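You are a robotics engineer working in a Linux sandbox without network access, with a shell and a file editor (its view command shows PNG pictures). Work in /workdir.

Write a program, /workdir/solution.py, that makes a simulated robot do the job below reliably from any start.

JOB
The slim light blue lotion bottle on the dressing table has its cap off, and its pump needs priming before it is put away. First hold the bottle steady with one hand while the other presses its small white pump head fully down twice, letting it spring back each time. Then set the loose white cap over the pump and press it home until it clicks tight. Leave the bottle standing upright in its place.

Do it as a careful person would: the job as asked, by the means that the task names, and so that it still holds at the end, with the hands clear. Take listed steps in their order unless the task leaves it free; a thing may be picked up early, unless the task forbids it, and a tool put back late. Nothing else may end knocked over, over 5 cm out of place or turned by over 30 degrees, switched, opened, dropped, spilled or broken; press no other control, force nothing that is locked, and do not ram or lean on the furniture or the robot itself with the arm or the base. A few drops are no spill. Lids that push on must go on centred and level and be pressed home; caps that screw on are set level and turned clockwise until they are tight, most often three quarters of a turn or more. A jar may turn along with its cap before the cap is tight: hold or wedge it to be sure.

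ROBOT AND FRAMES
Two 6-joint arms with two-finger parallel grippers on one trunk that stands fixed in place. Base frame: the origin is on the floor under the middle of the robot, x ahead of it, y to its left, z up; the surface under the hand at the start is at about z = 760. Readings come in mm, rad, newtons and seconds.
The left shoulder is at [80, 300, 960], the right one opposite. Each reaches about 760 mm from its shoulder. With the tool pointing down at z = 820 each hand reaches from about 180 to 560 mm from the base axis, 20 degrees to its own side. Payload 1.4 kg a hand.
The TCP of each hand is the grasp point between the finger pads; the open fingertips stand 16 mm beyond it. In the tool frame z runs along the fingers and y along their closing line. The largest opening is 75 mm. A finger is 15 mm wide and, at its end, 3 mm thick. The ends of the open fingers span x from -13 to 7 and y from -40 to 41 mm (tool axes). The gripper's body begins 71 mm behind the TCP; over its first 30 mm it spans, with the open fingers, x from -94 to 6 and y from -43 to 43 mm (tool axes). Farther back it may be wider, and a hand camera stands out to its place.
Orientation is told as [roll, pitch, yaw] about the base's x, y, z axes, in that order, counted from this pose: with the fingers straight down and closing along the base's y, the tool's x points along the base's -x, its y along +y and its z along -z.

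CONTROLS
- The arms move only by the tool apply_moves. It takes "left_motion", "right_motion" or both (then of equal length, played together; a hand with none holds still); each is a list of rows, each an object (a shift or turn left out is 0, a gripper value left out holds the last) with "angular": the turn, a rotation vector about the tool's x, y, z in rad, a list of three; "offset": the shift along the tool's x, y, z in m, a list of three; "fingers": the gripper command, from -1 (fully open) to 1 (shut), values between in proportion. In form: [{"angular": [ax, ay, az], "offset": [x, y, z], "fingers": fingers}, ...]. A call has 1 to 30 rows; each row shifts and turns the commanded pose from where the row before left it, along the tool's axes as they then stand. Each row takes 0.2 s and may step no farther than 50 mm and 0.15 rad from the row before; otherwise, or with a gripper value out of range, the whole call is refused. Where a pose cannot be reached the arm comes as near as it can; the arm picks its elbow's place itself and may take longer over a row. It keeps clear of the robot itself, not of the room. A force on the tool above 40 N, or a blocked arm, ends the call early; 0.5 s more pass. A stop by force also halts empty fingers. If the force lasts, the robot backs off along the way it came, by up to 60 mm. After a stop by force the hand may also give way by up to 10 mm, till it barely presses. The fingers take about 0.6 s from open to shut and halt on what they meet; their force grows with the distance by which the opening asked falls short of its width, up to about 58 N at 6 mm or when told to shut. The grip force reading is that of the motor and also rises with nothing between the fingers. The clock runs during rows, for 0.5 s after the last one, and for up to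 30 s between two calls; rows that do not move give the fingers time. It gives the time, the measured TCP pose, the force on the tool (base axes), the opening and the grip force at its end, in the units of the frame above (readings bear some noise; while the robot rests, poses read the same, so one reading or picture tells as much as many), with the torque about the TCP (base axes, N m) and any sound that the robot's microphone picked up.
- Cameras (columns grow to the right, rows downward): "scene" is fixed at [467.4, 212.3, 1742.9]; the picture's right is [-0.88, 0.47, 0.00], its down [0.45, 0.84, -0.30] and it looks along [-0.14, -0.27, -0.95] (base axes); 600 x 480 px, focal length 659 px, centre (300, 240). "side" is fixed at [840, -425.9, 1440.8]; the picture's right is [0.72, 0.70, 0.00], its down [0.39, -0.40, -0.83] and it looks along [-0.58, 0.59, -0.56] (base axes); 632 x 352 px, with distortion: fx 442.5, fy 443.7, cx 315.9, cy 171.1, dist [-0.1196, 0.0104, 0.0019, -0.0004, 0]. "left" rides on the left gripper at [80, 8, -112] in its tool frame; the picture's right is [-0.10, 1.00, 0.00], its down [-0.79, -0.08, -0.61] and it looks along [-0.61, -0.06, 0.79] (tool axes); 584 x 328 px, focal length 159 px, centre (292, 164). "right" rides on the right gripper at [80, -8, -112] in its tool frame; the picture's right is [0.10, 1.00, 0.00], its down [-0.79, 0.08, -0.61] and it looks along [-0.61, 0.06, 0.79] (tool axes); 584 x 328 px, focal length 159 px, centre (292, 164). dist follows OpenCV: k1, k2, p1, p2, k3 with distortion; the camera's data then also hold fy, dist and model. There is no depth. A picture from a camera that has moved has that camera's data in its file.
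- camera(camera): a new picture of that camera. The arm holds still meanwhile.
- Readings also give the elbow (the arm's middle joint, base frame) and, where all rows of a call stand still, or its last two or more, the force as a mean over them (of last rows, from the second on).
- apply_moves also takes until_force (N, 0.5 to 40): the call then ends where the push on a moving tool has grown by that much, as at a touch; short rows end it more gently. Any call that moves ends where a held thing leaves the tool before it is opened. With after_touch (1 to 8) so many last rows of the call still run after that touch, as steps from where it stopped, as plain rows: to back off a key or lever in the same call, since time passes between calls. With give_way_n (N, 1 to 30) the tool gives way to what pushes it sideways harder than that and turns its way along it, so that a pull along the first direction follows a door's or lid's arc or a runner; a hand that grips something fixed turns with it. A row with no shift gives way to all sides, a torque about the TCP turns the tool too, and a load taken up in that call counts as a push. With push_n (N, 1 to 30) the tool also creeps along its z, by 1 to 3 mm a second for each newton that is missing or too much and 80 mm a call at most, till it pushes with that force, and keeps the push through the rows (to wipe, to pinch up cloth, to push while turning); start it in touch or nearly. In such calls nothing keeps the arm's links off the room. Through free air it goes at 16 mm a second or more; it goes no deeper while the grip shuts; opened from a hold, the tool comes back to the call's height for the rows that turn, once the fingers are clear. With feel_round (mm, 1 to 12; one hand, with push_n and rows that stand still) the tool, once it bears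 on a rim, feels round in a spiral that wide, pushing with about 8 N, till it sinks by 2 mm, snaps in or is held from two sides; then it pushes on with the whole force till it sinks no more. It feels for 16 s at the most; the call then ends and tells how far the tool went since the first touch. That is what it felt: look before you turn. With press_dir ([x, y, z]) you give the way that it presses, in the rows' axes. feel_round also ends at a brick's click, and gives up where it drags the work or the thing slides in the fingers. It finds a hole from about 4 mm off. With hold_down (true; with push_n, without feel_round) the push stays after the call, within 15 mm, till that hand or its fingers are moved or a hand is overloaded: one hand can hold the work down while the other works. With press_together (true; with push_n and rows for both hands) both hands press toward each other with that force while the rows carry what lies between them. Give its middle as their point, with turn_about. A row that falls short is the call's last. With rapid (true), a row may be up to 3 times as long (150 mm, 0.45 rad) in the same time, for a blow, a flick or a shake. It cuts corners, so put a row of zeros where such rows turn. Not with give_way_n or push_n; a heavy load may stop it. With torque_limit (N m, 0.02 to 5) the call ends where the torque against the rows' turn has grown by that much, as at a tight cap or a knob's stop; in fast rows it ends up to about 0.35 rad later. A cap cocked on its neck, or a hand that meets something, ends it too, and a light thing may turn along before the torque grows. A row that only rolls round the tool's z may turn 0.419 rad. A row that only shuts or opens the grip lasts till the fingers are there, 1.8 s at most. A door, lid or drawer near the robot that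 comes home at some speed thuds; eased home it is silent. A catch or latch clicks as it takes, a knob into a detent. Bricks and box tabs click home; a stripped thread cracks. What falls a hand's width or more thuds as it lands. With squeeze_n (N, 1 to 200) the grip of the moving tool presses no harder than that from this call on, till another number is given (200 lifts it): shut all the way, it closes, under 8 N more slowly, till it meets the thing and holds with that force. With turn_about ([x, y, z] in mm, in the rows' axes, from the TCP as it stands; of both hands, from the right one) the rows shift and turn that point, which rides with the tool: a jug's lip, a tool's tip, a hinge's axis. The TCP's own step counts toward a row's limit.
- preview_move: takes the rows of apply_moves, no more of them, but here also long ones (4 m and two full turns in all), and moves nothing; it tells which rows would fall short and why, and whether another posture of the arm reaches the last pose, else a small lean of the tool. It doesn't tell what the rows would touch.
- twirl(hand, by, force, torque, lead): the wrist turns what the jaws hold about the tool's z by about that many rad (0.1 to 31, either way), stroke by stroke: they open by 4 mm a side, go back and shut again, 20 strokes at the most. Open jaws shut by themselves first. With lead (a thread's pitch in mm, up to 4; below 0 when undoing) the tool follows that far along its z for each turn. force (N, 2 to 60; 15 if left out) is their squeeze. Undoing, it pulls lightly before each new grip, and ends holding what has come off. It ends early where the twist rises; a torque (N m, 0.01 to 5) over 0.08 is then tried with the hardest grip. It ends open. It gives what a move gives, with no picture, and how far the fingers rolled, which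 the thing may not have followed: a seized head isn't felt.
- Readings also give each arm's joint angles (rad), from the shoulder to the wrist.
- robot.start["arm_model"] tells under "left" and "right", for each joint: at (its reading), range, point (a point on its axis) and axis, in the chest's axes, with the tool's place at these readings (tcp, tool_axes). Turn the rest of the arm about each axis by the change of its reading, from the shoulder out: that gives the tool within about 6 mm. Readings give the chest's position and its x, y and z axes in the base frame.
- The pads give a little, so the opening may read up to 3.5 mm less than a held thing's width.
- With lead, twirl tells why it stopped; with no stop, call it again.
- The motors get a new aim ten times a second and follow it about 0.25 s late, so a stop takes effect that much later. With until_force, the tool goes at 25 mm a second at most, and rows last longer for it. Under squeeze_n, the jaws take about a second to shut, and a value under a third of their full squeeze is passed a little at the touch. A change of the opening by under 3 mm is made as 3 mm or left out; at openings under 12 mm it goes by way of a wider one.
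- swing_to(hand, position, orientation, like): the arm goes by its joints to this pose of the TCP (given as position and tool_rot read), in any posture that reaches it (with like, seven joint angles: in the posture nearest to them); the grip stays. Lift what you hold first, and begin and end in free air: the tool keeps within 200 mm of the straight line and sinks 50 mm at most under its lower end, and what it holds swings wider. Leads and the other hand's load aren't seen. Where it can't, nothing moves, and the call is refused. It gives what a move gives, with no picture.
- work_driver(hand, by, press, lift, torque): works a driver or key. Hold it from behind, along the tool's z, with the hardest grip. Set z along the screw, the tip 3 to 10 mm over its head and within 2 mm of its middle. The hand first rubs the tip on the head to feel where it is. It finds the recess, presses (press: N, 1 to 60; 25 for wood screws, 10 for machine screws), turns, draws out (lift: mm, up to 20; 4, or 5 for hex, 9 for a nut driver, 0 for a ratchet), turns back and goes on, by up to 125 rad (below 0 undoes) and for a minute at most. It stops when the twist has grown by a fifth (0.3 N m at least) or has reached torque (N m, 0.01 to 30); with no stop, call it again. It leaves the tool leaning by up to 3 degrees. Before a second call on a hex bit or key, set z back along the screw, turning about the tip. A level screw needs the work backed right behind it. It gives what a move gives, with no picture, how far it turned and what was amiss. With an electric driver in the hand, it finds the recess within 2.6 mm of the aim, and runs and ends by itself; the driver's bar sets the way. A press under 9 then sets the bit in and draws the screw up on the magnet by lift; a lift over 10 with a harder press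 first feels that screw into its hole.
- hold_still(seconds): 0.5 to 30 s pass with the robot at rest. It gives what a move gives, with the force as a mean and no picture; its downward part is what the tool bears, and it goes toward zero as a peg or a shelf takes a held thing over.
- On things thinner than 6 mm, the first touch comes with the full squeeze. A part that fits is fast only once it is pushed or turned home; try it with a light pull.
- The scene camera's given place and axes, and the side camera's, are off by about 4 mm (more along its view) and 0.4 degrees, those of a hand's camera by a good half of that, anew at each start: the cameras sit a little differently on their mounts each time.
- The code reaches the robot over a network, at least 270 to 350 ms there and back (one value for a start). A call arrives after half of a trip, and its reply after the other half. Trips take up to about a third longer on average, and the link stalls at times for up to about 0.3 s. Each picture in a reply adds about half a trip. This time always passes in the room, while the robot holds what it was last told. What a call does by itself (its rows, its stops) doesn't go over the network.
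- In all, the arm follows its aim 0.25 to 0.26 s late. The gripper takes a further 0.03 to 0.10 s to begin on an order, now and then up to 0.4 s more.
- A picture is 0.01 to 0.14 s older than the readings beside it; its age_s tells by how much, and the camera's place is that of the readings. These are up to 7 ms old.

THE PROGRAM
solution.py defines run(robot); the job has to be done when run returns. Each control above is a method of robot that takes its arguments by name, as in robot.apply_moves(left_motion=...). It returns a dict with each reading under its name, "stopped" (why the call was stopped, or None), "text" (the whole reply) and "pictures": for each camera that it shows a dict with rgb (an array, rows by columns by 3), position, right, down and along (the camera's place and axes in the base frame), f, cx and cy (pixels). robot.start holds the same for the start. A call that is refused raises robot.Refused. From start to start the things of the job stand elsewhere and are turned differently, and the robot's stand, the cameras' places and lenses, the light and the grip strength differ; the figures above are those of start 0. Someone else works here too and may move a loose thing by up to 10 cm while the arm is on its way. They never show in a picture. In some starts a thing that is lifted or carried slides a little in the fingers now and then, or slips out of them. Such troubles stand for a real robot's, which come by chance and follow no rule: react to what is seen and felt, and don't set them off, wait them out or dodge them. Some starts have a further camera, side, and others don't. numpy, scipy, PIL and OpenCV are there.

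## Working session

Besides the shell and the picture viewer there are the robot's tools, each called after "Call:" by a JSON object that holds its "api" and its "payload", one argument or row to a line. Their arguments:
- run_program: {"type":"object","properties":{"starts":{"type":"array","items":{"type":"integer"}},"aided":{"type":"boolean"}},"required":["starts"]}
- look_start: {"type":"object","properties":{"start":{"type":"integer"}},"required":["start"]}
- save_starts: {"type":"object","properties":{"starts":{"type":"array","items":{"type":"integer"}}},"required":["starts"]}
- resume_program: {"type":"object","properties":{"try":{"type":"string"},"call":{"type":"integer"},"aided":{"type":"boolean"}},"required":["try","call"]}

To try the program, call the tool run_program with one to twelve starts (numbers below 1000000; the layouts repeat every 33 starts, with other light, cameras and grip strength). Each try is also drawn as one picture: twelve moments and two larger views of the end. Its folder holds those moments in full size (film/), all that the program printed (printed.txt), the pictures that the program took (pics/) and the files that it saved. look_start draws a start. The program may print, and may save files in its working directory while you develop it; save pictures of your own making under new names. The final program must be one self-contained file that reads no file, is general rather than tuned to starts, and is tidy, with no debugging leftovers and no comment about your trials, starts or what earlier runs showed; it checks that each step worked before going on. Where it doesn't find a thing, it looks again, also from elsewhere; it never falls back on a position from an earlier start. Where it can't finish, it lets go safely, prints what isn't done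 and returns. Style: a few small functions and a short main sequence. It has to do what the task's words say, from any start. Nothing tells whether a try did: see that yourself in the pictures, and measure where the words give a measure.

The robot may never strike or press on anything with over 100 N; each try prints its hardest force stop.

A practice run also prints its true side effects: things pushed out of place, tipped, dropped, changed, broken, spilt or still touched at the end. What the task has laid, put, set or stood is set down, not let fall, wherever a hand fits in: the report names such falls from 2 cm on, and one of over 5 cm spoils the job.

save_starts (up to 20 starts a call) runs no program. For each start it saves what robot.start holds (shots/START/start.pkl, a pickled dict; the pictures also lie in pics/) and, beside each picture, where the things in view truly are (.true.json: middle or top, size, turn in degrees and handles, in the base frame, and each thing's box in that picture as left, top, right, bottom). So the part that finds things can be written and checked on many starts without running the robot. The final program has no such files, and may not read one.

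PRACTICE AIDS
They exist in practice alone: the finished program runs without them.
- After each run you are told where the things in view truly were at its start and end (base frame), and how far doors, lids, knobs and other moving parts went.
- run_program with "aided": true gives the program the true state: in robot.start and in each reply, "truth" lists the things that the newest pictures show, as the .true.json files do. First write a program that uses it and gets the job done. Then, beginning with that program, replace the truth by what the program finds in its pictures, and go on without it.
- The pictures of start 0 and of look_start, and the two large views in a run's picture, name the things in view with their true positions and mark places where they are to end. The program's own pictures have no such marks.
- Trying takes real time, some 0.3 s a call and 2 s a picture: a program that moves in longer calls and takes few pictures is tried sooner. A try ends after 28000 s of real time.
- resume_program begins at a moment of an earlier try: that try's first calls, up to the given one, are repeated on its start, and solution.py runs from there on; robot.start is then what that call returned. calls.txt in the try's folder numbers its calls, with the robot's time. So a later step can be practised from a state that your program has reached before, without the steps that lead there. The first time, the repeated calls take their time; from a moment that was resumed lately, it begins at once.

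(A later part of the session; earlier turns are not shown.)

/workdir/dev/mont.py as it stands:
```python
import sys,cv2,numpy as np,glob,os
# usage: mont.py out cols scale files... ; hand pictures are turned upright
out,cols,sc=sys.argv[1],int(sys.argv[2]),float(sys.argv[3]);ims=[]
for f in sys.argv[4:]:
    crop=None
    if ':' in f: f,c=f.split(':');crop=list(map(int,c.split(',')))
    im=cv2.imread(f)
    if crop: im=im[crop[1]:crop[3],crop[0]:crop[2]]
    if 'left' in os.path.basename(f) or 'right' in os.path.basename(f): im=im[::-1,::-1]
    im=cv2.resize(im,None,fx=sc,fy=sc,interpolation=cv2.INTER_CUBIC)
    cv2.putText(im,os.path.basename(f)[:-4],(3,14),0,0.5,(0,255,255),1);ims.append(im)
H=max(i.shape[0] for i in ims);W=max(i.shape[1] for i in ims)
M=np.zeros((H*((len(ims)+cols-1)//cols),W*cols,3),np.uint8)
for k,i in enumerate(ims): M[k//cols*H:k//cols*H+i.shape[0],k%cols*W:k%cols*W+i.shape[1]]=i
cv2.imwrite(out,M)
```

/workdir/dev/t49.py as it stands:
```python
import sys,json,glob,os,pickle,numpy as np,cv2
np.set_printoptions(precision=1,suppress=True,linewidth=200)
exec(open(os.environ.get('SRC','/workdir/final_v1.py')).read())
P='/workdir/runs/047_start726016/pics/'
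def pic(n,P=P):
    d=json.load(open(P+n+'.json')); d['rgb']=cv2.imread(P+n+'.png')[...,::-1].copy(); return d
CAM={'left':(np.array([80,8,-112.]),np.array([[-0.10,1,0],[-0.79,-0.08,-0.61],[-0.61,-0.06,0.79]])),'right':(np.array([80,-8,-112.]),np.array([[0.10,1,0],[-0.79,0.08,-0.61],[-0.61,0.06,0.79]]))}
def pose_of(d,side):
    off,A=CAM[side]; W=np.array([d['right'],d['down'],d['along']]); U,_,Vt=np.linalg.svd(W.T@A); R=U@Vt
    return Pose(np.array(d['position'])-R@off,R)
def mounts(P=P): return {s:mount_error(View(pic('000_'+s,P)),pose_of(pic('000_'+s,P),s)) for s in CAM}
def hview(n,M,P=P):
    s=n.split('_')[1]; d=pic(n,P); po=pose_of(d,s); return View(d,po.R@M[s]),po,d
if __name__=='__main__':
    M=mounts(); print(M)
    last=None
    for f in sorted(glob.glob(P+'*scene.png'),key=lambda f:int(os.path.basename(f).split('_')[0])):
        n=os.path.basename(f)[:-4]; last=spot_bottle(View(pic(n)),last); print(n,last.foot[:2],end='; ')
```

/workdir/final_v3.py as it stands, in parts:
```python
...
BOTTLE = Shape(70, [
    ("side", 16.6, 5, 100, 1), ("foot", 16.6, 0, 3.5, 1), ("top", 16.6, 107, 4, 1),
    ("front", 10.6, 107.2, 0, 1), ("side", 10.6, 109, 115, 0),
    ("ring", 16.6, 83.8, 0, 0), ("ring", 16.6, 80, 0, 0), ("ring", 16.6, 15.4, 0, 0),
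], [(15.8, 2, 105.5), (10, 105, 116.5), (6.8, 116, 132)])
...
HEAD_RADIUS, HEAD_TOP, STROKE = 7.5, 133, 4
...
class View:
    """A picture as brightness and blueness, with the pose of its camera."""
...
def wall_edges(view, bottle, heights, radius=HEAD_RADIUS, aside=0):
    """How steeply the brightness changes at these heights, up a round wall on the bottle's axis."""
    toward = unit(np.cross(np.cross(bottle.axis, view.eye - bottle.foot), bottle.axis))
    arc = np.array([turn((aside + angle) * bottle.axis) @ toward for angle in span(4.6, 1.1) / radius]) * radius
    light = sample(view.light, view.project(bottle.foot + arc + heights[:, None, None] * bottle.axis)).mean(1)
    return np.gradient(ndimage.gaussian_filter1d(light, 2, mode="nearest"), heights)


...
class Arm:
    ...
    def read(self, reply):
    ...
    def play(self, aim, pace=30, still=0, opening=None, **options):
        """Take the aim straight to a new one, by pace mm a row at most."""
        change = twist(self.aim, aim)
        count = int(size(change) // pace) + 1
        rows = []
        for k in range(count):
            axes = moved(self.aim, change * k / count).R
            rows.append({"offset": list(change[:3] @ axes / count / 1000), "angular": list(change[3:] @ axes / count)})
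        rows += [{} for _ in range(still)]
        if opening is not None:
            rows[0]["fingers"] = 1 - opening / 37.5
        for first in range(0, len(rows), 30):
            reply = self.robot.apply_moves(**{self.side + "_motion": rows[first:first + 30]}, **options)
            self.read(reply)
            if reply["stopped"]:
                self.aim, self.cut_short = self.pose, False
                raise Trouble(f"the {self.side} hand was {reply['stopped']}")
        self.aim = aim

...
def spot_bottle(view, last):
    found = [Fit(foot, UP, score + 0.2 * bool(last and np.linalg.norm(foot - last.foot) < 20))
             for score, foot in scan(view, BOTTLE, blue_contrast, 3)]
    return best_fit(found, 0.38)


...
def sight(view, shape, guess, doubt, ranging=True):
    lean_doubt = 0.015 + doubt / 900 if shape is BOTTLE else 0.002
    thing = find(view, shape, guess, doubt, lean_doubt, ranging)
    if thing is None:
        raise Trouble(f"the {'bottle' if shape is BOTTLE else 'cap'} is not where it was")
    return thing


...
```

Call:
{"api": "run_program", "payload": {
  "starts": [990001,990002,990006,990008,990009,990012,990013,990014,990018,990020,990022,990023]
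}}

```text
start 990001: the program ran to its end; ended at 276 s after 175 calls; force stops 0; side effects: none; picture: runs/056_start990001/film.png
truly, at the start (base frame, mm): face lotion bottle middle [449.0, 39.0, 818.0], turned 99.0 degrees; face lotion bottle pump middle [449.0, 39.0, 886.0], slid to -0.0 (shut 0.0, open 4.0); face lotion bottle cap middle [490.0, 100.0, 775.0], turned -90.0 degrees; expired clay mask jar lid middle [690.0, 240.0, 798.0], turned -90.0 degrees; honey cream jar lid middle [675.0, 415.0, 797.0], turned -75.0 degrees; honey cream jar middle [675.0, 415.0, 780.0], turned -75.0 degrees; expired clay mask jar middle [690.0, 240.0, 781.0], turned -90.0 degrees; aloe cream jar lid middle [710.0, 330.0, 803.0], turned -15.0 degrees; aloe cream jar middle [710.0, 330.0, 782.0], turned -15.0 degrees; lip balm stick cap middle [690.0, 160.0, 816.0], turned -90.0 degrees; lip balm stick middle [690.0, 160.0, 792.0], turned -90.0 degrees; shea butter jar lid middle [728.0, 389.0, 795.0], turned -16.0 degrees; shea butter jar middle [728.0, 389.0, 779.0], turned -16.0 degrees; give-away box middle [750.0, -270.0, 805.0], turned -92.0 degrees; enzyme mask jar lid middle [752.0, 294.0, 783.0], turned 5.0 degrees; enzyme mask jar middle [752.0, 294.0, 773.0], turned 5.0 degrees
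truly, at the end (base frame, mm): face lotion bottle middle [456.0, 33.0, 818.0], turned 98.0 degrees; face lotion bottle pump middle [456.0, 33.0, 886.0], slid to -0.0 (shut 0.0, open 4.0); face lotion bottle cap middle [456.0, 33.0, 882.0], turned -36.0 degrees; honey cream jar lid middle [675.0, 415.0, 797.0], turned -75.0 degrees; honey cream jar middle [675.0, 415.0, 780.0], turned -75.0 degrees; aloe cream jar lid middle [710.0, 330.0, 803.0], turned -15.0 degrees; expired clay mask jar lid middle [690.0, 240.0, 798.0], turned -90.0 degrees; expired clay mask jar middle [690.0, 240.0, 781.0], turned -90.0 degrees; aloe cream jar middle [710.0, 330.0, 782.0], turned -15.0 degrees; shea butter jar lid middle [728.0, 389.0, 795.0], turned -16.0 degrees; lip balm stick cap middle [690.0, 160.0, 816.0], turned -90.0 degrees; sleep cream jar lid middle [710.0, 495.0, 797.0], turned -132.0 degrees; shea butter jar middle [728.0, 389.0, 779.0], turned -16.0 degrees; sleep cream jar middle [710.0, 495.0, 781.0], turned -132.0 degrees; retinol cream jar lid middle [407.0, 729.0, 794.0], turned 0.0 degrees; lip balm stick middle [690.0, 160.0, 792.0], turned -90.0 degrees
truly, parts that move: face lotion bottle pump slides from 0 (shut) to 4 (open) mm: -0 at the start, -0 to 4 on the way, -0 at the end
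The pump is primed and the cap is on tight.

start 990002: the program ran to its end; ended at 274 s after 170 calls; force stops 0; side effects: none; picture: runs/056_start990002/film.png
truly, at the start (base frame, mm): face lotion bottle middle [369.0, -144.0, 818.0], turned 135.0 degrees; face lotion bottle pump middle [369.0, -144.0, 886.0], slid to -0.0 (shut 0.0, open 4.0); honey cream jar lid middle [625.0, 365.0, 797.0], turned -75.0 degrees; honey cream jar middle [625.0, 365.0, 780.0], turned -75.0 degrees; face lotion bottle cap middle [440.0, 50.0, 775.0], turned -90.0 degrees; aloe cream jar lid middle [660.0, 280.0, 803.0], turned -15.0 degrees; expired clay mask jar lid middle [640.0, 190.0, 798.0], turned -90.0 degrees; aloe cream jar middle [660.0, 280.0, 782.0], turned -15.0 degrees; expired clay mask jar middle [640.0, 190.0, 781.0], turned -90.0 degrees; shea butter jar lid middle [678.0, 339.0, 795.0], turned -16.0 degrees; shea butter jar middle [678.0, 339.0, 779.0], turned -16.0 degrees; sleep cream jar lid middle [660.0, 445.0, 797.0], turned -132.0 degrees; give-away box middle [700.0, -320.0, 805.0], turned -92.0 degrees; lip balm stick cap middle [640.0, 110.0, 816.0], turned -90.0 degrees; lip balm stick middle [640.0, 110.0, 792.0], turned -90.0 degrees; enzyme mask jar lid middle [702.0, 244.0, 783.0], turned 5.0 degrees
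truly, at the end (base frame, mm): face lotion bottle middle [376.0, -141.0, 818.0], turned 134.0 degrees; face lotion bottle pump middle [376.0, -141.0, 886.0], slid to -0.0 (shut 0.0, open 4.0); face lotion bottle cap middle [376.0, -141.0, 882.0], turned -98.0 degrees; honey cream jar lid middle [625.0, 365.0, 797.0], turned -75.0 degrees; honey cream jar middle [625.0, 365.0, 780.0], turned -75.0 degrees; aloe cream jar lid middle [660.0, 280.0, 803.0], turned -15.0 degrees; sleep cream jar lid middle [660.0, 445.0, 797.0], turned -132.0 degrees; shea butter jar lid middle [678.0, 339.0, 795.0], turned -16.0 degrees; aloe cream jar middle [660.0, 280.0, 782.0], turned -15.0 degrees; expired clay mask jar lid middle [640.0, 190.0, 798.0], turned -90.0 degrees; day cream jar lid middle [635.0, 525.0, 798.0], turned -40.0 degrees; sleep cream jar middle [660.0, 445.0, 781.0], turned -132.0 degrees; shea butter jar middle [678.0, 339.0, 779.0], turned -16.0 degrees; expired clay mask jar middle [640.0, 190.0, 781.0], turned -90.0 degrees; day cream jar middle [635.0, 525.0, 781.0], turned -40.0 degrees; give-away box middle [700.0, -320.0, 805.0], turned -92.0 degrees
truly, parts that move: face lotion bottle pump slides from 0 (shut) to 4 (open) mm: -0 at the start, -0 to 4 on the way, -0 at the end
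The pump is primed and the cap is on tight.

start 990006: the program ran to its end; ended at 398 s after 253 calls; force stops 0; side effects: none; picture: runs/056_start990006/film.png
truly, at the start (base frame, mm): face lotion bottle middle [564.0, 73.0, 818.0], turned -6.0 degrees; face lotion bottle pump middle [564.0, 73.0, 886.0], slid to -0.0 (shut 0.0, open 4.0); face lotion bottle cap middle [490.0, 100.0, 775.0], turned -90.0 degrees; expired clay mask jar lid middle [690.0, 240.0, 798.0], turned -90.0 degrees; honey cream jar lid middle [675.0, 415.0, 797.0], turned -75.0 degrees; expired clay mask jar middle [690.0, 240.0, 781.0], turned -90.0 degrees; honey cream jar middle [675.0, 415.0, 780.0], turned -75.0 degrees; aloe cream jar lid middle [710.0, 330.0, 803.0], turned -15.0 degrees; lip balm stick cap middle [690.0, 160.0, 816.0], turned -90.0 degrees; aloe cream jar middle [710.0, 330.0, 782.0], turned -15.0 degrees; lip balm stick middle [690.0, 160.0, 792.0], turned -90.0 degrees; shea butter jar lid middle [728.0, 389.0, 795.0], turned -16.0 degrees; shea butter jar middle [728.0, 389.0, 779.0], turned -16.0 degrees; give-away box middle [750.0, -270.0, 805.0], turned -92.0 degrees; enzyme mask jar lid middle [752.0, 294.0, 783.0], turned 5.0 degrees; lip balm stick cap middle [710.0, 110.0, 816.0], turned -70.0 degrees
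truly, at the end (base frame, mm): face lotion bottle middle [566.0, 74.0, 818.0], turned -3.0 degrees; face lotion bottle pump middle [566.0, 74.0, 886.0], slid to -0.0 (shut 0.0, open 4.0); face lotion bottle cap middle [566.0, 74.0, 882.0], turned -83.0 degrees; honey cream jar lid middle [675.0, 415.0, 797.0], turned -75.0 degrees; honey cream jar middle [675.0, 415.0, 780.0], turned -75.0 degrees; expired clay mask jar lid middle [690.0, 240.0, 798.0], turned -90.0 degrees; aloe cream jar lid middle [710.0, 330.0, 803.0], turned -15.0 degrees; expired clay mask jar middle [690.0, 240.0, 781.0], turned -90.0 degrees; aloe cream jar middle [710.0, 330.0, 782.0], turned -15.0 degrees; shea butter jar lid middle [728.0, 389.0, 795.0], turned -16.0 degrees; lip balm stick cap middle [690.0, 160.0, 816.0], turned -90.0 degrees; sleep cream jar lid middle [710.0, 495.0, 797.0], turned -132.0 degrees; shea butter jar middle [728.0, 389.0, 779.0], turned -16.0 degrees; lip balm stick middle [690.0, 160.0, 792.0], turned -90.0 degrees; sleep cream jar middle [710.0, 495.0, 781.0], turned -132.0 degrees; retinol cream jar lid middle [407.0, 729.0, 794.0], turned 0.0 degrees
truly, parts that move: face lotion bottle pump slides from 0 (shut) to 4 (open) mm: -0 at the start, -0 to 4 on the way, -0 at the end
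The pump is primed and the cap is on tight.

start 990008: the program ran to its end; ended at 297 s after 189 calls; force stops 0; side effects: none; picture: runs/056_start990008/film.png
truly, at the start (base frame, mm): face lotion bottle middle [538.0, -13.0, 818.0], turned -154.0 degrees; face lotion bottle pump middle [538.0, -13.0, 886.0], slid to -0.0 (shut 0.0, open 4.0); honey cream jar lid middle [625.0, 315.0, 797.0], turned -75.0 degrees; honey cream jar middle [625.0, 315.0, 780.0], turned -75.0 degrees; aloe cream jar lid middle [660.0, 230.0, 803.0], turned -15.0 degrees; aloe cream jar middle [660.0, 230.0, 782.0], turned -15.0 degrees; sleep cream jar lid middle [660.0, 395.0, 797.0], turned -132.0 degrees; shea butter jar lid middle [678.0, 289.0, 795.0], turned -16.0 degrees; sleep cream jar middle [660.0, 395.0, 781.0], turned -132.0 degrees; shea butter jar middle [678.0, 289.0, 779.0], turned -16.0 degrees; expired clay mask jar lid middle [640.0, 140.0, 798.0], turned -90.0 degrees; expired clay mask jar middle [640.0, 140.0, 781.0], turned -90.0 degrees; day cream jar lid middle [635.0, 475.0, 798.0], turned -40.0 degrees; day cream jar middle [635.0, 475.0, 781.0], turned -40.0 degrees; face lotion bottle cap middle [440.0, 0.0, 775.0], turned -90.0 degrees; give-away box middle [700.0, -370.0, 805.0], turned -92.0 degrees
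truly, at the end (base frame, mm): face lotion bottle middle [535.0, -14.0, 818.0], turned -154.0 degrees; face lotion bottle pump middle [535.0, -14.0, 886.0], slid to -0.0 (shut 0.0, open 4.0); honey cream jar lid middle [625.0, 315.0, 797.0], turned -75.0 degrees; honey cream jar middle [625.0, 315.0, 780.0], turned -75.0 degrees; day cream jar lid middle [635.0, 475.0, 798.0], turned -40.0 degrees; sleep cream jar lid middle [660.0, 395.0, 797.0], turned -132.0 degrees; day cream jar middle [635.0, 475.0, 781.0], turned -40.0 degrees; sleep cream jar middle [660.0, 395.0, 781.0], turned -132.0 degrees; aloe cream jar lid middle [660.0, 230.0, 803.0], turned -15.0 degrees; shea butter jar lid middle [678.0, 289.0, 795.0], turned -16.0 degrees; aloe cream jar middle [660.0, 230.0, 782.0], turned -15.0 degrees; shea butter jar middle [678.0, 289.0, 779.0], turned -16.0 degrees; give-away box middle [700.0, -370.0, 805.0], turned -92.0 degrees; face lotion bottle cap middle [535.0, -14.0, 882.0], turned -82.0 degrees; eye patches carton middle [718.0, 354.0, 819.0], turned -53.0 degrees; after sun tube middle [688.0, 498.0, 831.0], turned 74.0 degrees
truly, parts that move: face lotion bottle pump slides from 0 (shut) to 4 (open) mm: -0 at the start, -0 to 4 on the way, -0 at the end
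The pump is primed and the cap is on tight.

start 990009: the program ran to its end; ended at 444 s after 299 calls; force stops 0; side effects: none; picture: runs/056_start990009/film.png
truly, at the start (base frame, mm): face lotion bottle middle [542.0, -31.0, 818.0], turned -8.0 degrees; face lotion bottle pump middle [542.0, -31.0, 886.0], slid to -0.0 (shut 0.0, open 4.0); honey cream jar lid middle [625.0, 315.0, 797.0], turned -75.0 degrees; honey cream jar middle [625.0, 315.0, 780.0], turned -75.0 degrees; aloe cream jar lid middle [660.0, 230.0, 803.0], turned -15.0 degrees; sleep cream jar lid middle [660.0, 395.0, 797.0], turned -132.0 degrees; aloe cream jar middle [660.0, 230.0, 782.0], turned -15.0 degrees; shea butter jar lid middle [678.0, 289.0, 795.0], turned -16.0 degrees; sleep cream jar middle [660.0, 395.0, 781.0], turned -132.0 degrees; shea butter jar middle [678.0, 289.0, 779.0], turned -16.0 degrees; expired clay mask jar lid middle [640.0, 140.0, 798.0], turned -90.0 degrees; day cream jar lid middle [635.0, 475.0, 798.0], turned -40.0 degrees; expired clay mask jar middle [640.0, 140.0, 781.0], turned -90.0 degrees; day cream jar middle [635.0, 475.0, 781.0], turned -40.0 degrees; face lotion bottle cap middle [440.0, 0.0, 775.0], turned -90.0 degrees; give-away box middle [700.0, -370.0, 805.0], turned -92.0 degrees
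truly, at the end (base frame, mm): face lotion bottle middle [553.0, -41.0, 818.0], turned -8.0 degrees; face lotion bottle pump middle [553.0, -41.0, 886.0], slid to -0.0 (shut 0.0, open 4.0); honey cream jar lid middle [625.0, 315.0, 797.0], turned -75.0 degrees; honey cream jar middle [625.0, 315.0, 780.0], turned -75.0 degrees; sleep cream jar lid middle [660.0, 395.0, 797.0], turned -132.0 degrees; day cream jar lid middle [635.0, 475.0, 798.0], turned -40.0 degrees; sleep cream jar middle [660.0, 395.0, 781.0], turned -132.0 degrees; day cream jar middle [635.0, 475.0, 781.0], turned -40.0 degrees; aloe cream jar lid middle [660.0, 230.0, 803.0], turned -15.0 degrees; shea butter jar lid middle [678.0, 289.0, 795.0], turned -16.0 degrees; aloe cream jar middle [660.0, 230.0, 782.0], turned -15.0 degrees; shea butter jar middle [678.0, 289.0, 779.0], turned -16.0 degrees; face lotion bottle cap middle [553.0, -41.0, 882.0], turned -90.0 degrees; give-away box middle [700.0, -370.0, 805.0], turned -92.0 degrees; expired clay mask jar lid middle [640.0, 140.0, 798.0], turned -90.0 degrees; eye patches carton middle [718.0, 354.0, 819.0], turned -53.0 degrees
truly, parts that move: face lotion bottle pump slides from 0 (shut) to 4 (open) mm: -0 at the start, -0 to 4 on the way, -0 at the end
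Trouble: the pump head did not go down
Trouble: the left hand cannot reach its place
The pump is primed and the cap is on tight.

start 990012: the program ran to its end; ended at 279 s after 177 calls; force stops 0; side effects: none; picture: runs/056_start990012/film.png
truly, at the start (base frame, mm): face lotion bottle middle [455.0, -28.0, 818.0], turned 45.0 degrees; face lotion bottle pump middle [455.0, -28.0, 886.0], slid to -0.0 (shut 0.0, open 4.0); face lotion bottle cap middle [440.0, 100.0, 775.0], turned -90.0 degrees; expired clay mask jar lid middle [640.0, 240.0, 798.0], turned -90.0 degrees; honey cream jar lid middle [625.0, 415.0, 797.0], turned -75.0 degrees; expired clay mask jar middle [640.0, 240.0, 781.0], turned -90.0 degrees; honey cream jar middle [625.0, 415.0, 780.0], turned -75.0 degrees; aloe cream jar lid middle [660.0, 330.0, 803.0], turned -15.0 degrees; aloe cream jar middle [660.0, 330.0, 782.0], turned -15.0 degrees; lip balm stick cap middle [640.0, 160.0, 816.0], turned -90.0 degrees; lip balm stick middle [640.0, 160.0, 792.0], turned -90.0 degrees; shea butter jar lid middle [678.0, 389.0, 795.0], turned -16.0 degrees; shea butter jar middle [678.0, 389.0, 779.0], turned -16.0 degrees; give-away box middle [700.0, -270.0, 805.0], turned -92.0 degrees; enzyme mask jar lid middle [702.0, 294.0, 783.0], turned 5.0 degrees; enzyme mask jar middle [702.0, 294.0, 773.0], turned 5.0 degrees
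truly, at the end (base frame, mm): face lotion bottle middle [460.0, -29.0, 818.0], turned 45.0 degrees; face lotion bottle pump middle [460.0, -29.0, 886.0], slid to -0.0 (shut 0.0, open 4.0); honey cream jar lid middle [625.0, 415.0, 797.0], turned -75.0 degrees; honey cream jar middle [625.0, 415.0, 780.0], turned -75.0 degrees; aloe cream jar lid middle [660.0, 330.0, 803.0], turned -15.0 degrees; expired clay mask jar lid middle [640.0, 240.0, 798.0], turned -90.0 degrees; face lotion bottle cap middle [460.0, -29.0, 882.0], turned -101.0 degrees; aloe cream jar middle [660.0, 330.0, 782.0], turned -15.0 degrees; expired clay mask jar middle [640.0, 240.0, 781.0], turned -90.0 degrees; shea butter jar lid middle [678.0, 389.0, 795.0], turned -16.0 degrees; sleep cream jar lid middle [660.0, 495.0, 797.0], turned -132.0 degrees; lip balm stick cap middle [640.0, 160.0, 816.0], turned -90.0 degrees; shea butter jar middle [678.0, 389.0, 779.0], turned -16.0 degrees; lip balm stick middle [640.0, 160.0, 792.0], turned -90.0 degrees; give-away box middle [700.0, -270.0, 805.0], turned -92.0 degrees; day cream jar lid middle [635.0, 575.0, 798.0], turned -40.0 degrees
truly, parts that move: face lotion bottle pump slides from 0 (shut) to 4 (open) mm: -0 at the start, -0 to 4 on the way, -0 at the end
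The pump is primed and the cap is on tight.

start 990013: the program ran to its end; ended at 343 s after 203 calls; force stops 0; side effects: none; picture: runs/056_start990013/film.png
truly, at the start (base frame, mm): face lotion bottle middle [576.0, -91.0, 818.0], turned 144.0 degrees; face lotion bottle pump middle [576.0, -91.0, 886.0], slid to -0.0 (shut 0.0, open 4.0); honey cream jar lid middle [675.0, 315.0, 797.0], turned -75.0 degrees; honey cream jar middle [675.0, 315.0, 780.0], turned -75.0 degrees; aloe cream jar lid middle [710.0, 230.0, 803.0], turned -15.0 degrees; face lotion bottle cap middle [490.0, 0.0, 775.0], turned -90.0 degrees; aloe cream jar middle [710.0, 230.0, 782.0], turned -15.0 degrees; sleep cream jar lid middle [710.0, 395.0, 797.0], turned -132.0 degrees; shea butter jar lid middle [728.0, 289.0, 795.0], turned -16.0 degrees; expired clay mask jar lid middle [690.0, 140.0, 798.0], turned -90.0 degrees; sleep cream jar middle [710.0, 395.0, 781.0], turned -132.0 degrees; retinol cream jar lid middle [407.0, 629.0, 794.0], turned 0.0 degrees; shea butter jar middle [728.0, 289.0, 779.0], turned -16.0 degrees; expired clay mask jar middle [690.0, 140.0, 781.0], turned -90.0 degrees; day cream jar lid middle [685.0, 475.0, 798.0], turned -40.0 degrees; day cream jar middle [685.0, 475.0, 781.0], turned -40.0 degrees
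truly, at the end (base frame, mm): face lotion bottle middle [582.0, -88.0, 818.0], turned 143.0 degrees; face lotion bottle pump middle [582.0, -88.0, 886.0], slid to -0.0 (shut 0.0, open 4.0); honey cream jar lid middle [675.0, 315.0, 797.0], turned -75.0 degrees; face lotion bottle cap middle [582.0, -88.0, 882.0], turned -111.0 degrees; honey cream jar middle [675.0, 315.0, 780.0], turned -75.0 degrees; slotted basket middle [315.0, 636.0, 755.0], turned -90.0 degrees; day cream jar lid middle [685.0, 475.0, 798.0], turned -40.0 degrees; sleep cream jar lid middle [710.0, 395.0, 797.0], turned -132.0 degrees; renewing serum bottle dropper middle [372.0, 698.0, 786.0], turned -90.0 degrees; day cream jar middle [685.0, 475.0, 781.0], turned -40.0 degrees; essence bottle cap middle [415.0, 701.0, 809.0], turned -90.0 degrees; sleep cream jar middle [710.0, 395.0, 781.0], turned -132.0 degrees; aloe cream jar lid middle [710.0, 230.0, 803.0], turned -15.0 degrees; shea butter jar lid middle [728.0, 289.0, 795.0], turned -16.0 degrees; black serum bottle dropper middle [468.0, 699.0, 781.0], turned -89.0 degrees; aloe cream jar middle [710.0, 230.0, 782.0], turned -15.0 degrees
truly, parts that move: face lotion bottle pump slides from 0 (shut) to 4 (open) mm: -0 at the start, -0 to 4 on the way, -0 at the end
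The pump is primed and the cap is on tight.

start 990014: the program ran to its end; ended at 306 s after 183 calls; force stops 0; side effects: none; picture: runs/056_start990014/film.png
truly, at the start (base frame, mm): face lotion bottle middle [524.0, -16.0, 818.0], turned -58.0 degrees; face lotion bottle pump middle [524.0, -16.0, 886.0], slid to -0.0 (shut 0.0, open 4.0); face lotion bottle cap middle [540.0, 50.0, 775.0], turned -90.0 degrees; honey cream jar lid middle [725.0, 365.0, 797.0], turned -75.0 degrees; honey cream jar middle [725.0, 365.0, 780.0], turned -75.0 degrees; expired clay mask jar lid middle [740.0, 190.0, 798.0], turned -90.0 degrees; aloe cream jar lid middle [760.0, 280.0, 803.0], turned -15.0 degrees; expired clay mask jar middle [740.0, 190.0, 781.0], turned -90.0 degrees; aloe cream jar middle [760.0, 280.0, 782.0], turned -15.0 degrees; retinol cream jar lid middle [457.0, 679.0, 794.0], turned 0.0 degrees; shea butter jar lid middle [778.0, 339.0, 795.0], turned -16.0 degrees; shea butter jar middle [778.0, 339.0, 779.0], turned -16.0 degrees; sleep cream jar lid middle [760.0, 445.0, 797.0], turned -132.0 degrees; lip balm stick cap middle [740.0, 110.0, 816.0], turned -90.0 degrees; sleep cream jar middle [760.0, 445.0, 781.0], turned -132.0 degrees; lip balm stick middle [740.0, 110.0, 792.0], turned -90.0 degrees
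truly, at the end (base frame, mm): face lotion bottle middle [515.0, -25.0, 818.0], turned -60.0 degrees; face lotion bottle pump middle [515.0, -25.0, 886.0], slid to -0.0 (shut 0.0, open 4.0); face lotion bottle cap middle [515.0, -25.0, 882.0], turned -49.0 degrees; honey cream jar lid middle [725.0, 365.0, 797.0], turned -75.0 degrees; honey cream jar middle [725.0, 365.0, 780.0], turned -75.0 degrees; aloe cream jar lid middle [760.0, 280.0, 803.0], turned -15.0 degrees; rose lotion bottle cap middle [369.0, 746.0, 807.0], turned -90.0 degrees; expired clay mask jar lid middle [740.0, 190.0, 798.0], turned -90.0 degrees; sleep cream jar lid middle [760.0, 445.0, 797.0], turned -132.0 degrees; renewing serum bottle dropper middle [422.0, 748.0, 786.0], turned -90.0 degrees; aloe cream jar middle [760.0, 280.0, 782.0], turned -15.0 degrees; day cream jar lid middle [735.0, 525.0, 798.0], turned -40.0 degrees; shea butter jar lid middle [778.0, 339.0, 795.0], turned -16.0 degrees; expired clay mask jar middle [740.0, 190.0, 781.0], turned -90.0 degrees; essence bottle cap middle [465.0, 751.0, 809.0], turned -90.0 degrees; day cream jar middle [735.0, 525.0, 781.0], turned -40.0 degrees
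truly, parts that move: face lotion bottle pump slides from 0 (shut) to 4 (open) mm: -0 at the start, -0 to 4 on the way, -0 at the end
The pump is primed and the cap is on tight.

start 990018: the program ran to its end; ended at 284 s after 186 calls; force stops 0; side effects: none; picture: runs/056_start990018/film.png
truly, at the start (base frame, mm): face lotion bottle middle [432.0, -92.0, 818.0], turned -63.0 degrees; face lotion bottle pump middle [432.0, -92.0, 886.0], slid to -0.0 (shut 0.0, open 4.0); face lotion bottle cap middle [490.0, 50.0, 775.0], turned -90.0 degrees; honey cream jar lid middle [675.0, 365.0, 797.0], turned -75.0 degrees; honey cream jar middle [675.0, 365.0, 780.0], turned -75.0 degrees; aloe cream jar lid middle [710.0, 280.0, 803.0], turned -15.0 degrees; expired clay mask jar lid middle [690.0, 190.0, 798.0], turned -90.0 degrees; expired clay mask jar middle [690.0, 190.0, 781.0], turned -90.0 degrees; aloe cream jar middle [710.0, 280.0, 782.0], turned -15.0 degrees; shea butter jar lid middle [728.0, 339.0, 795.0], turned -16.0 degrees; shea butter jar middle [728.0, 339.0, 779.0], turned -16.0 degrees; lip balm stick cap middle [690.0, 110.0, 816.0], turned -90.0 degrees; sleep cream jar lid middle [710.0, 445.0, 797.0], turned -132.0 degrees; lip balm stick middle [690.0, 110.0, 792.0], turned -90.0 degrees; give-away box middle [750.0, -320.0, 805.0], turned -92.0 degrees; enzyme mask jar lid middle [752.0, 244.0, 783.0], turned 5.0 degrees
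truly, at the end (base frame, mm): face lotion bottle middle [430.0, -93.0, 818.0], turned -62.0 degrees; face lotion bottle pump middle [430.0, -93.0, 886.0], slid to -0.0 (shut 0.0, open 4.0); face lotion bottle cap middle [430.0, -93.0, 882.0], turned -115.0 degrees; honey cream jar lid middle [675.0, 365.0, 797.0], turned -75.0 degrees; honey cream jar middle [675.0, 365.0, 780.0], turned -75.0 degrees; aloe cream jar lid middle [710.0, 280.0, 803.0], turned -15.0 degrees; sleep cream jar lid middle [710.0, 445.0, 797.0], turned -132.0 degrees; aloe cream jar middle [710.0, 280.0, 782.0], turned -15.0 degrees; expired clay mask jar lid middle [690.0, 190.0, 798.0], turned -90.0 degrees; shea butter jar lid middle [728.0, 339.0, 795.0], turned -16.0 degrees; day cream jar lid middle [685.0, 525.0, 798.0], turned -40.0 degrees; sleep cream jar middle [710.0, 445.0, 781.0], turned -132.0 degrees; slotted basket middle [315.0, 686.0, 755.0], turned -90.0 degrees; expired clay mask jar middle [690.0, 190.0, 781.0], turned -90.0 degrees; shea butter jar middle [728.0, 339.0, 779.0], turned -16.0 degrees; day cream jar middle [685.0, 525.0, 781.0], turned -40.0 degrees
truly, parts that move: face lotion bottle pump slides from 0 (shut) to 4 (open) mm: -0 at the start, -0 to 4 on the way, -0 at the end
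The pump is primed and the cap is on tight.

start 990020: the program ran to its end; ended at 262 s after 169 calls; force stops 0; side effects: none; picture: runs/056_start990020/film.png
truly, at the start (base frame, mm): face lotion bottle middle [420.0, 49.0, 818.0], turned -24.0 degrees; face lotion bottle pump middle [420.0, 49.0, 886.0], slid to -0.0 (shut 0.0, open 4.0); face lotion bottle cap middle [490.0, 50.0, 775.0], turned -90.0 degrees; honey cream jar lid middle [675.0, 365.0, 797.0], turned -75.0 degrees; honey cream jar middle [675.0, 365.0, 780.0], turned -75.0 degrees; aloe cream jar lid middle [710.0, 280.0, 803.0], turned -15.0 degrees; expired clay mask jar lid middle [690.0, 190.0, 798.0], turned -90.0 degrees; aloe cream jar middle [710.0, 280.0, 782.0], turned -15.0 degrees; expired clay mask jar middle [690.0, 190.0, 781.0], turned -90.0 degrees; shea butter jar lid middle [728.0, 339.0, 795.0], turned -16.0 degrees; shea butter jar middle [728.0, 339.0, 779.0], turned -16.0 degrees; sleep cream jar lid middle [710.0, 445.0, 797.0], turned -132.0 degrees; lip balm stick cap middle [690.0, 110.0, 816.0], turned -90.0 degrees; sleep cream jar middle [710.0, 445.0, 781.0], turned -132.0 degrees; lip balm stick middle [690.0, 110.0, 792.0], turned -90.0 degrees; give-away box middle [750.0, -320.0, 805.0], turned -92.0 degrees
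truly, at the end (base frame, mm): face lotion bottle middle [413.0, 41.0, 818.0], turned -24.0 degrees; face lotion bottle pump middle [413.0, 41.0, 886.0], slid to -0.0 (shut 0.0, open 4.0); face lotion bottle cap middle [413.0, 41.0, 882.0], turned -143.0 degrees; honey cream jar lid middle [675.0, 365.0, 797.0], turned -75.0 degrees; honey cream jar middle [675.0, 365.0, 780.0], turned -75.0 degrees; aloe cream jar lid middle [710.0, 280.0, 803.0], turned -15.0 degrees; sleep cream jar lid middle [710.0, 445.0, 797.0], turned -132.0 degrees; aloe cream jar middle [710.0, 280.0, 782.0], turned -15.0 degrees; expired clay mask jar lid middle [690.0, 190.0, 798.0], turned -90.0 degrees; shea butter jar lid middle [728.0, 339.0, 795.0], turned -16.0 degrees; day cream jar lid middle [685.0, 525.0, 798.0], turned -40.0 degrees; sleep cream jar middle [710.0, 445.0, 781.0], turned -132.0 degrees; expired clay mask jar middle [690.0, 190.0, 781.0], turned -90.0 degrees; shea butter jar middle [728.0, 339.0, 779.0], turned -16.0 degrees; day cream jar middle [685.0, 525.0, 781.0], turned -40.0 degrees; give-away box middle [750.0, -320.0, 805.0], turned -92.0 degrees
truly, parts that move: face lotion bottle pump slides from 0 (shut) to 4 (open) mm: -0 at the start, -0 to 4 on the way, -0 at the end
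The pump is primed and the cap is on tight.

start 990022: the program ran to its end; ended at 347 s after 221 calls; force stops 0; side effects: none; picture: runs/056_start990022/film.png
truly, at the start (base frame, mm): face lotion bottle middle [425.0, -53.0, 818.0], turned -68.0 degrees; face lotion bottle pump middle [425.0, -53.0, 886.0], slid to -0.0 (shut 0.0, open 4.0); honey cream jar lid middle [675.0, 315.0, 797.0], turned -75.0 degrees; honey cream jar middle [675.0, 315.0, 780.0], turned -75.0 degrees; aloe cream jar lid middle [710.0, 230.0, 803.0], turned -15.0 degrees; face lotion bottle cap middle [490.0, 0.0, 775.0], turned -90.0 degrees; sleep cream jar lid middle [710.0, 395.0, 797.0], turned -132.0 degrees; aloe cream jar middle [710.0, 230.0, 782.0], turned -15.0 degrees; retinol cream jar lid middle [407.0, 629.0, 794.0], turned 0.0 degrees; shea butter jar lid middle [728.0, 289.0, 795.0], turned -16.0 degrees; sleep cream jar middle [710.0, 395.0, 781.0], turned -132.0 degrees; day cream jar lid middle [685.0, 475.0, 798.0], turned -40.0 degrees; expired clay mask jar lid middle [690.0, 140.0, 798.0], turned -90.0 degrees; shea butter jar middle [728.0, 289.0, 779.0], turned -16.0 degrees; day cream jar middle [685.0, 475.0, 781.0], turned -40.0 degrees; expired clay mask jar middle [690.0, 140.0, 781.0], turned -90.0 degrees
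truly, at the end (base frame, mm): face lotion bottle middle [423.0, -58.0, 818.0], turned -68.0 degrees; face lotion bottle pump middle [423.0, -58.0, 886.0], slid to -0.0 (shut 0.0, open 4.0); face lotion bottle cap middle [423.0, -58.0, 882.0], turned -85.0 degrees; honey cream jar lid middle [675.0, 315.0, 797.0], turned -75.0 degrees; honey cream jar middle [675.0, 315.0, 780.0], turned -75.0 degrees; day cream jar lid middle [685.0, 475.0, 798.0], turned -40.0 degrees; sleep cream jar lid middle [710.0, 395.0, 797.0], turned -132.0 degrees; renewing serum bottle dropper middle [372.0, 698.0, 786.0], turned -90.0 degrees; day cream jar middle [685.0, 475.0, 781.0], turned -40.0 degrees; sleep cream jar middle [710.0, 395.0, 781.0], turned -132.0 degrees; essence bottle cap middle [415.0, 701.0, 809.0], turned -90.0 degrees; aloe cream jar lid middle [710.0, 230.0, 803.0], turned -15.0 degrees; shea butter jar lid middle [728.0, 289.0, 795.0], turned -16.0 degrees; aloe cream jar middle [710.0, 230.0, 782.0], turned -15.0 degrees; black serum bottle dropper middle [468.0, 699.0, 781.0], turned -89.0 degrees; shea butter jar middle [728.0, 289.0, 779.0], turned -16.0 degrees
truly, parts that move: face lotion bottle pump slides from 0 (shut) to 4 (open) mm: -0 at the start, -0 to 4 on the way, -0 at the end
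The pump is primed and the cap is on tight.

start 990023: the program ran to its end; ended at 272 s after 181 calls; force stops 0; side effects: none; picture: runs/056_start990023/film.png
truly, at the start (base frame, mm): face lotion bottle middle [363.0, 76.0, 818.0], turned -92.0 degrees; face lotion bottle pump middle [363.0, 76.0, 886.0], slid to -0.0 (shut 0.0, open 4.0); face lotion bottle cap middle [440.0, 100.0, 775.0], turned -90.0 degrees; expired clay mask jar lid middle [640.0, 240.0, 798.0], turned -90.0 degrees; honey cream jar lid middle [625.0, 415.0, 797.0], turned -75.0 degrees; expired clay mask jar middle [640.0, 240.0, 781.0], turned -90.0 degrees; honey cream jar middle [625.0, 415.0, 780.0], turned -75.0 degrees; aloe cream jar lid middle [660.0, 330.0, 803.0], turned -15.0 degrees; aloe cream jar middle [660.0, 330.0, 782.0], turned -15.0 degrees; lip balm stick cap middle [640.0, 160.0, 816.0], turned -90.0 degrees; lip balm stick middle [640.0, 160.0, 792.0], turned -90.0 degrees; shea butter jar lid middle [678.0, 389.0, 795.0], turned -16.0 degrees; shea butter jar middle [678.0, 389.0, 779.0], turned -16.0 degrees; give-away box middle [700.0, -270.0, 805.0], turned -92.0 degrees; enzyme mask jar lid middle [702.0, 294.0, 783.0], turned 5.0 degrees; enzyme mask jar middle [702.0, 294.0, 773.0], turned 5.0 degrees
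truly, at the end (base frame, mm): face lotion bottle middle [355.0, 80.0, 818.0], turned -91.0 degrees; face lotion bottle pump middle [355.0, 80.0, 886.0], slid to -0.0 (shut 0.0, open 4.0); face lotion bottle cap middle [355.0, 80.0, 882.0], turned -65.0 degrees; honey cream jar lid middle [625.0, 415.0, 797.0], turned -75.0 degrees; honey cream jar middle [625.0, 415.0, 780.0], turned -75.0 degrees; aloe cream jar lid middle [660.0, 330.0, 803.0], turned -15.0 degrees; expired clay mask jar lid middle [640.0, 240.0, 798.0], turned -90.0 degrees; aloe cream jar middle [660.0, 330.0, 782.0], turned -15.0 degrees; expired clay mask jar middle [640.0, 240.0, 781.0], turned -90.0 degrees; shea butter jar lid middle [678.0, 389.0, 795.0], turned -16.0 degrees; lip balm stick cap middle [640.0, 160.0, 816.0], turned -90.0 degrees; sleep cream jar lid middle [660.0, 495.0, 797.0], turned -132.0 degrees; sleep cream jar middle [660.0, 495.0, 781.0], turned -132.0 degrees; lip balm stick middle [640.0, 160.0, 792.0], turned -90.0 degrees; give-away box middle [700.0, -270.0, 805.0], turned -92.0 degrees; enzyme mask jar lid middle [702.0, 294.0, 783.0], turned 5.0 degrees
truly, parts that move: face lotion bottle pump slides from 0 (shut) to 4 (open) mm: -0 at the start, -0 to 4 on the way, -0 at the end
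The pump is primed and the cap is on tight.
```

```bash
cd /workdir; cmp solution.py final_v3.py && echo same; ls runs/056_start990009/pics/*.png | xargs -n1 basename | sed 's/.png//' | sort -n | tr '\n' ' ' | cut -c1-700
```

```text
same
000_left 000_right 000_scene 000_side 006_scene 011_left 014_left 016_right 019_right 021_right 023_right 024_left 030_right 031_left 035_left 037_left 040_left 051_left 057_left 069_left 075_left 089_scene 094_right 096_right 099_left 101_left 109_scene 114_left 116_left 119_right 121_right 124_right 127_right 128_left 132_left 134_left 138_left 141_left 149_left 152_left 165_scene 168_left 170_left 173_left 178_left 181_left 187_left 189_left 196_left 198_left 201_right 204_right 207_left 208_right 210_left 211_right 213_left 214_right 219_left 220_right 222_left 223_right 227_left 228_right 231_left 232_right 235_left 236_right 240_left 241_right 246_left 247_right 252_left 253_right 257_
```

```bash
cd /workdir && P=runs/056_start990009/pics; C=245,165,345,250; python3 dev/mont.py /tmp/m.png 4 4 $P/040_left.png:$C $P/051_left.png:$C $P/057_left.png:$C $P/069_left.png:$C $P/075_left.png:$C $P/141_left.png:$C $P/149_left.png:$C $P/152_left.png:$C; cat > dev/t69.py <<'E'
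import os
os.environ['SRC']='/workdir/final_v3.py'
exec(open('/workdir/dev/t49.py').read().split("if __name__")[0])
np.set_printoptions(precision=2)
P='/workdir/runs/056_start990009/pics/'
M=mounts(P)
b=spot_bottle(View(pic('006_scene',P)),None)
for n,d in (('011_left',40),('014_left',20),('035_left',10),('037_left',5)):
    b=sight(hview(n,M,P)[0],BOTTLE,b,d)
heights = np.arange(HEAD_TOP - 9, HEAD_TOP + 2, 0.25)
print(heights[::2])
for n in ('040_left','051_left','057_left','069_left','075_left'):
    v=hview(n,M,P)[0]; b=sight(v,BOTTLE,b,8); e=wall_edges(v,b,heights); print(n,b.foot,round(b.support,2),'\n',e[::2],heights[np.abs(e).argmax()])
E
python3 dev/t69.py; sed -n 40,80p runs/056_start990009/calls.txt | cut -d' ' -f1,2,4 | sed 's/apply_moves/m/' | tr '\n' ';'
```

```text
[124.  124.5 125.  125.5 126.  126.5 127.  127.5 128.  128.5 129.  129.5 130.  130.5 131.  131.5 132.  132.5 133.  133.5 134.  134.5]
040_left [525.92 -40.12 778.96] 0.78 
 [ 0.    0.    0.01  0.02  0.03  0.03  0.03  0.03  0.02  0.02  0.02  0.02  0.04  0.07  0.11  0.13  0.12  0.08  0.05  0.02  0.   -0.  ] 131.5
051_left [526.65 -40.59 778.64] 0.81 
 [ 0.01  0.01  0.01  0.02  0.04  0.06  0.06  0.03 -0.03 -0.1  -0.14 -0.13 -0.09 -0.06 -0.05 -0.04 -0.04 -0.04 -0.03 -0.02 -0.02 -0.02] 129.0
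057_left [526.18 -40.78 778.78] 0.77 
 [ 0.    0.01  0.01  0.02  0.02  0.02  0.02  0.01  0.01  0.01  0.01  0.02  0.06  0.1   0.14  0.16  0.15  0.11  0.06  0.03  0.01 -0.  ] 131.5
069_left [526.57 -40.85 778.56] 0.82 
 [ 0.01  0.01  0.01  0.01  0.02  0.03  0.05  0.06  0.05  0.02 -0.01 -0.03 -0.03 -0.03 -0.04 -0.05 -0.05 -0.05 -0.05 -0.05 -0.05 -0.04] 127.5
075_left [526.02 -41.67 778.88] 0.78 
 [0.01 0.02 0.02 0.03 0.03 0.03 0.03 0.02 0.02 0.01 0.01 0.03 0.06 0.09 0.11 0.13 0.11 0.08 0.05 0.03 0.01 0.  ] 131.5
40 61.7 m;41 63.7 m;42 64.0 camera;43 68.1 m;44 69.2 m;45 70.2 m;46 71.2 m;47 71.5 camera;48 73.3 m;49 74.3 m;50 75.3 m;51 76.4 m;52 78.5 m;53 81.2 m;54 83.7 m;55 85.9 m;56 86.2 camera;57 90.2 m;58 91.2 m;59 92.2 m;60 93.2 m;61 93.5 camera;62 95.1 m;63 96.3 m;64 97.9 m;65 100.5 m;66 102.9 m;67 103.9 m;68 104.9 m;69 106.1 m;70 108.8 m;71 112.0 m;72 112.3 camera;73 117.0 m;74 122.5 m;75 125.0 m;76 125.4 camera;77 128.4 m;78 128.7 camera;79 132.5 m;80 132.8 camera;
```

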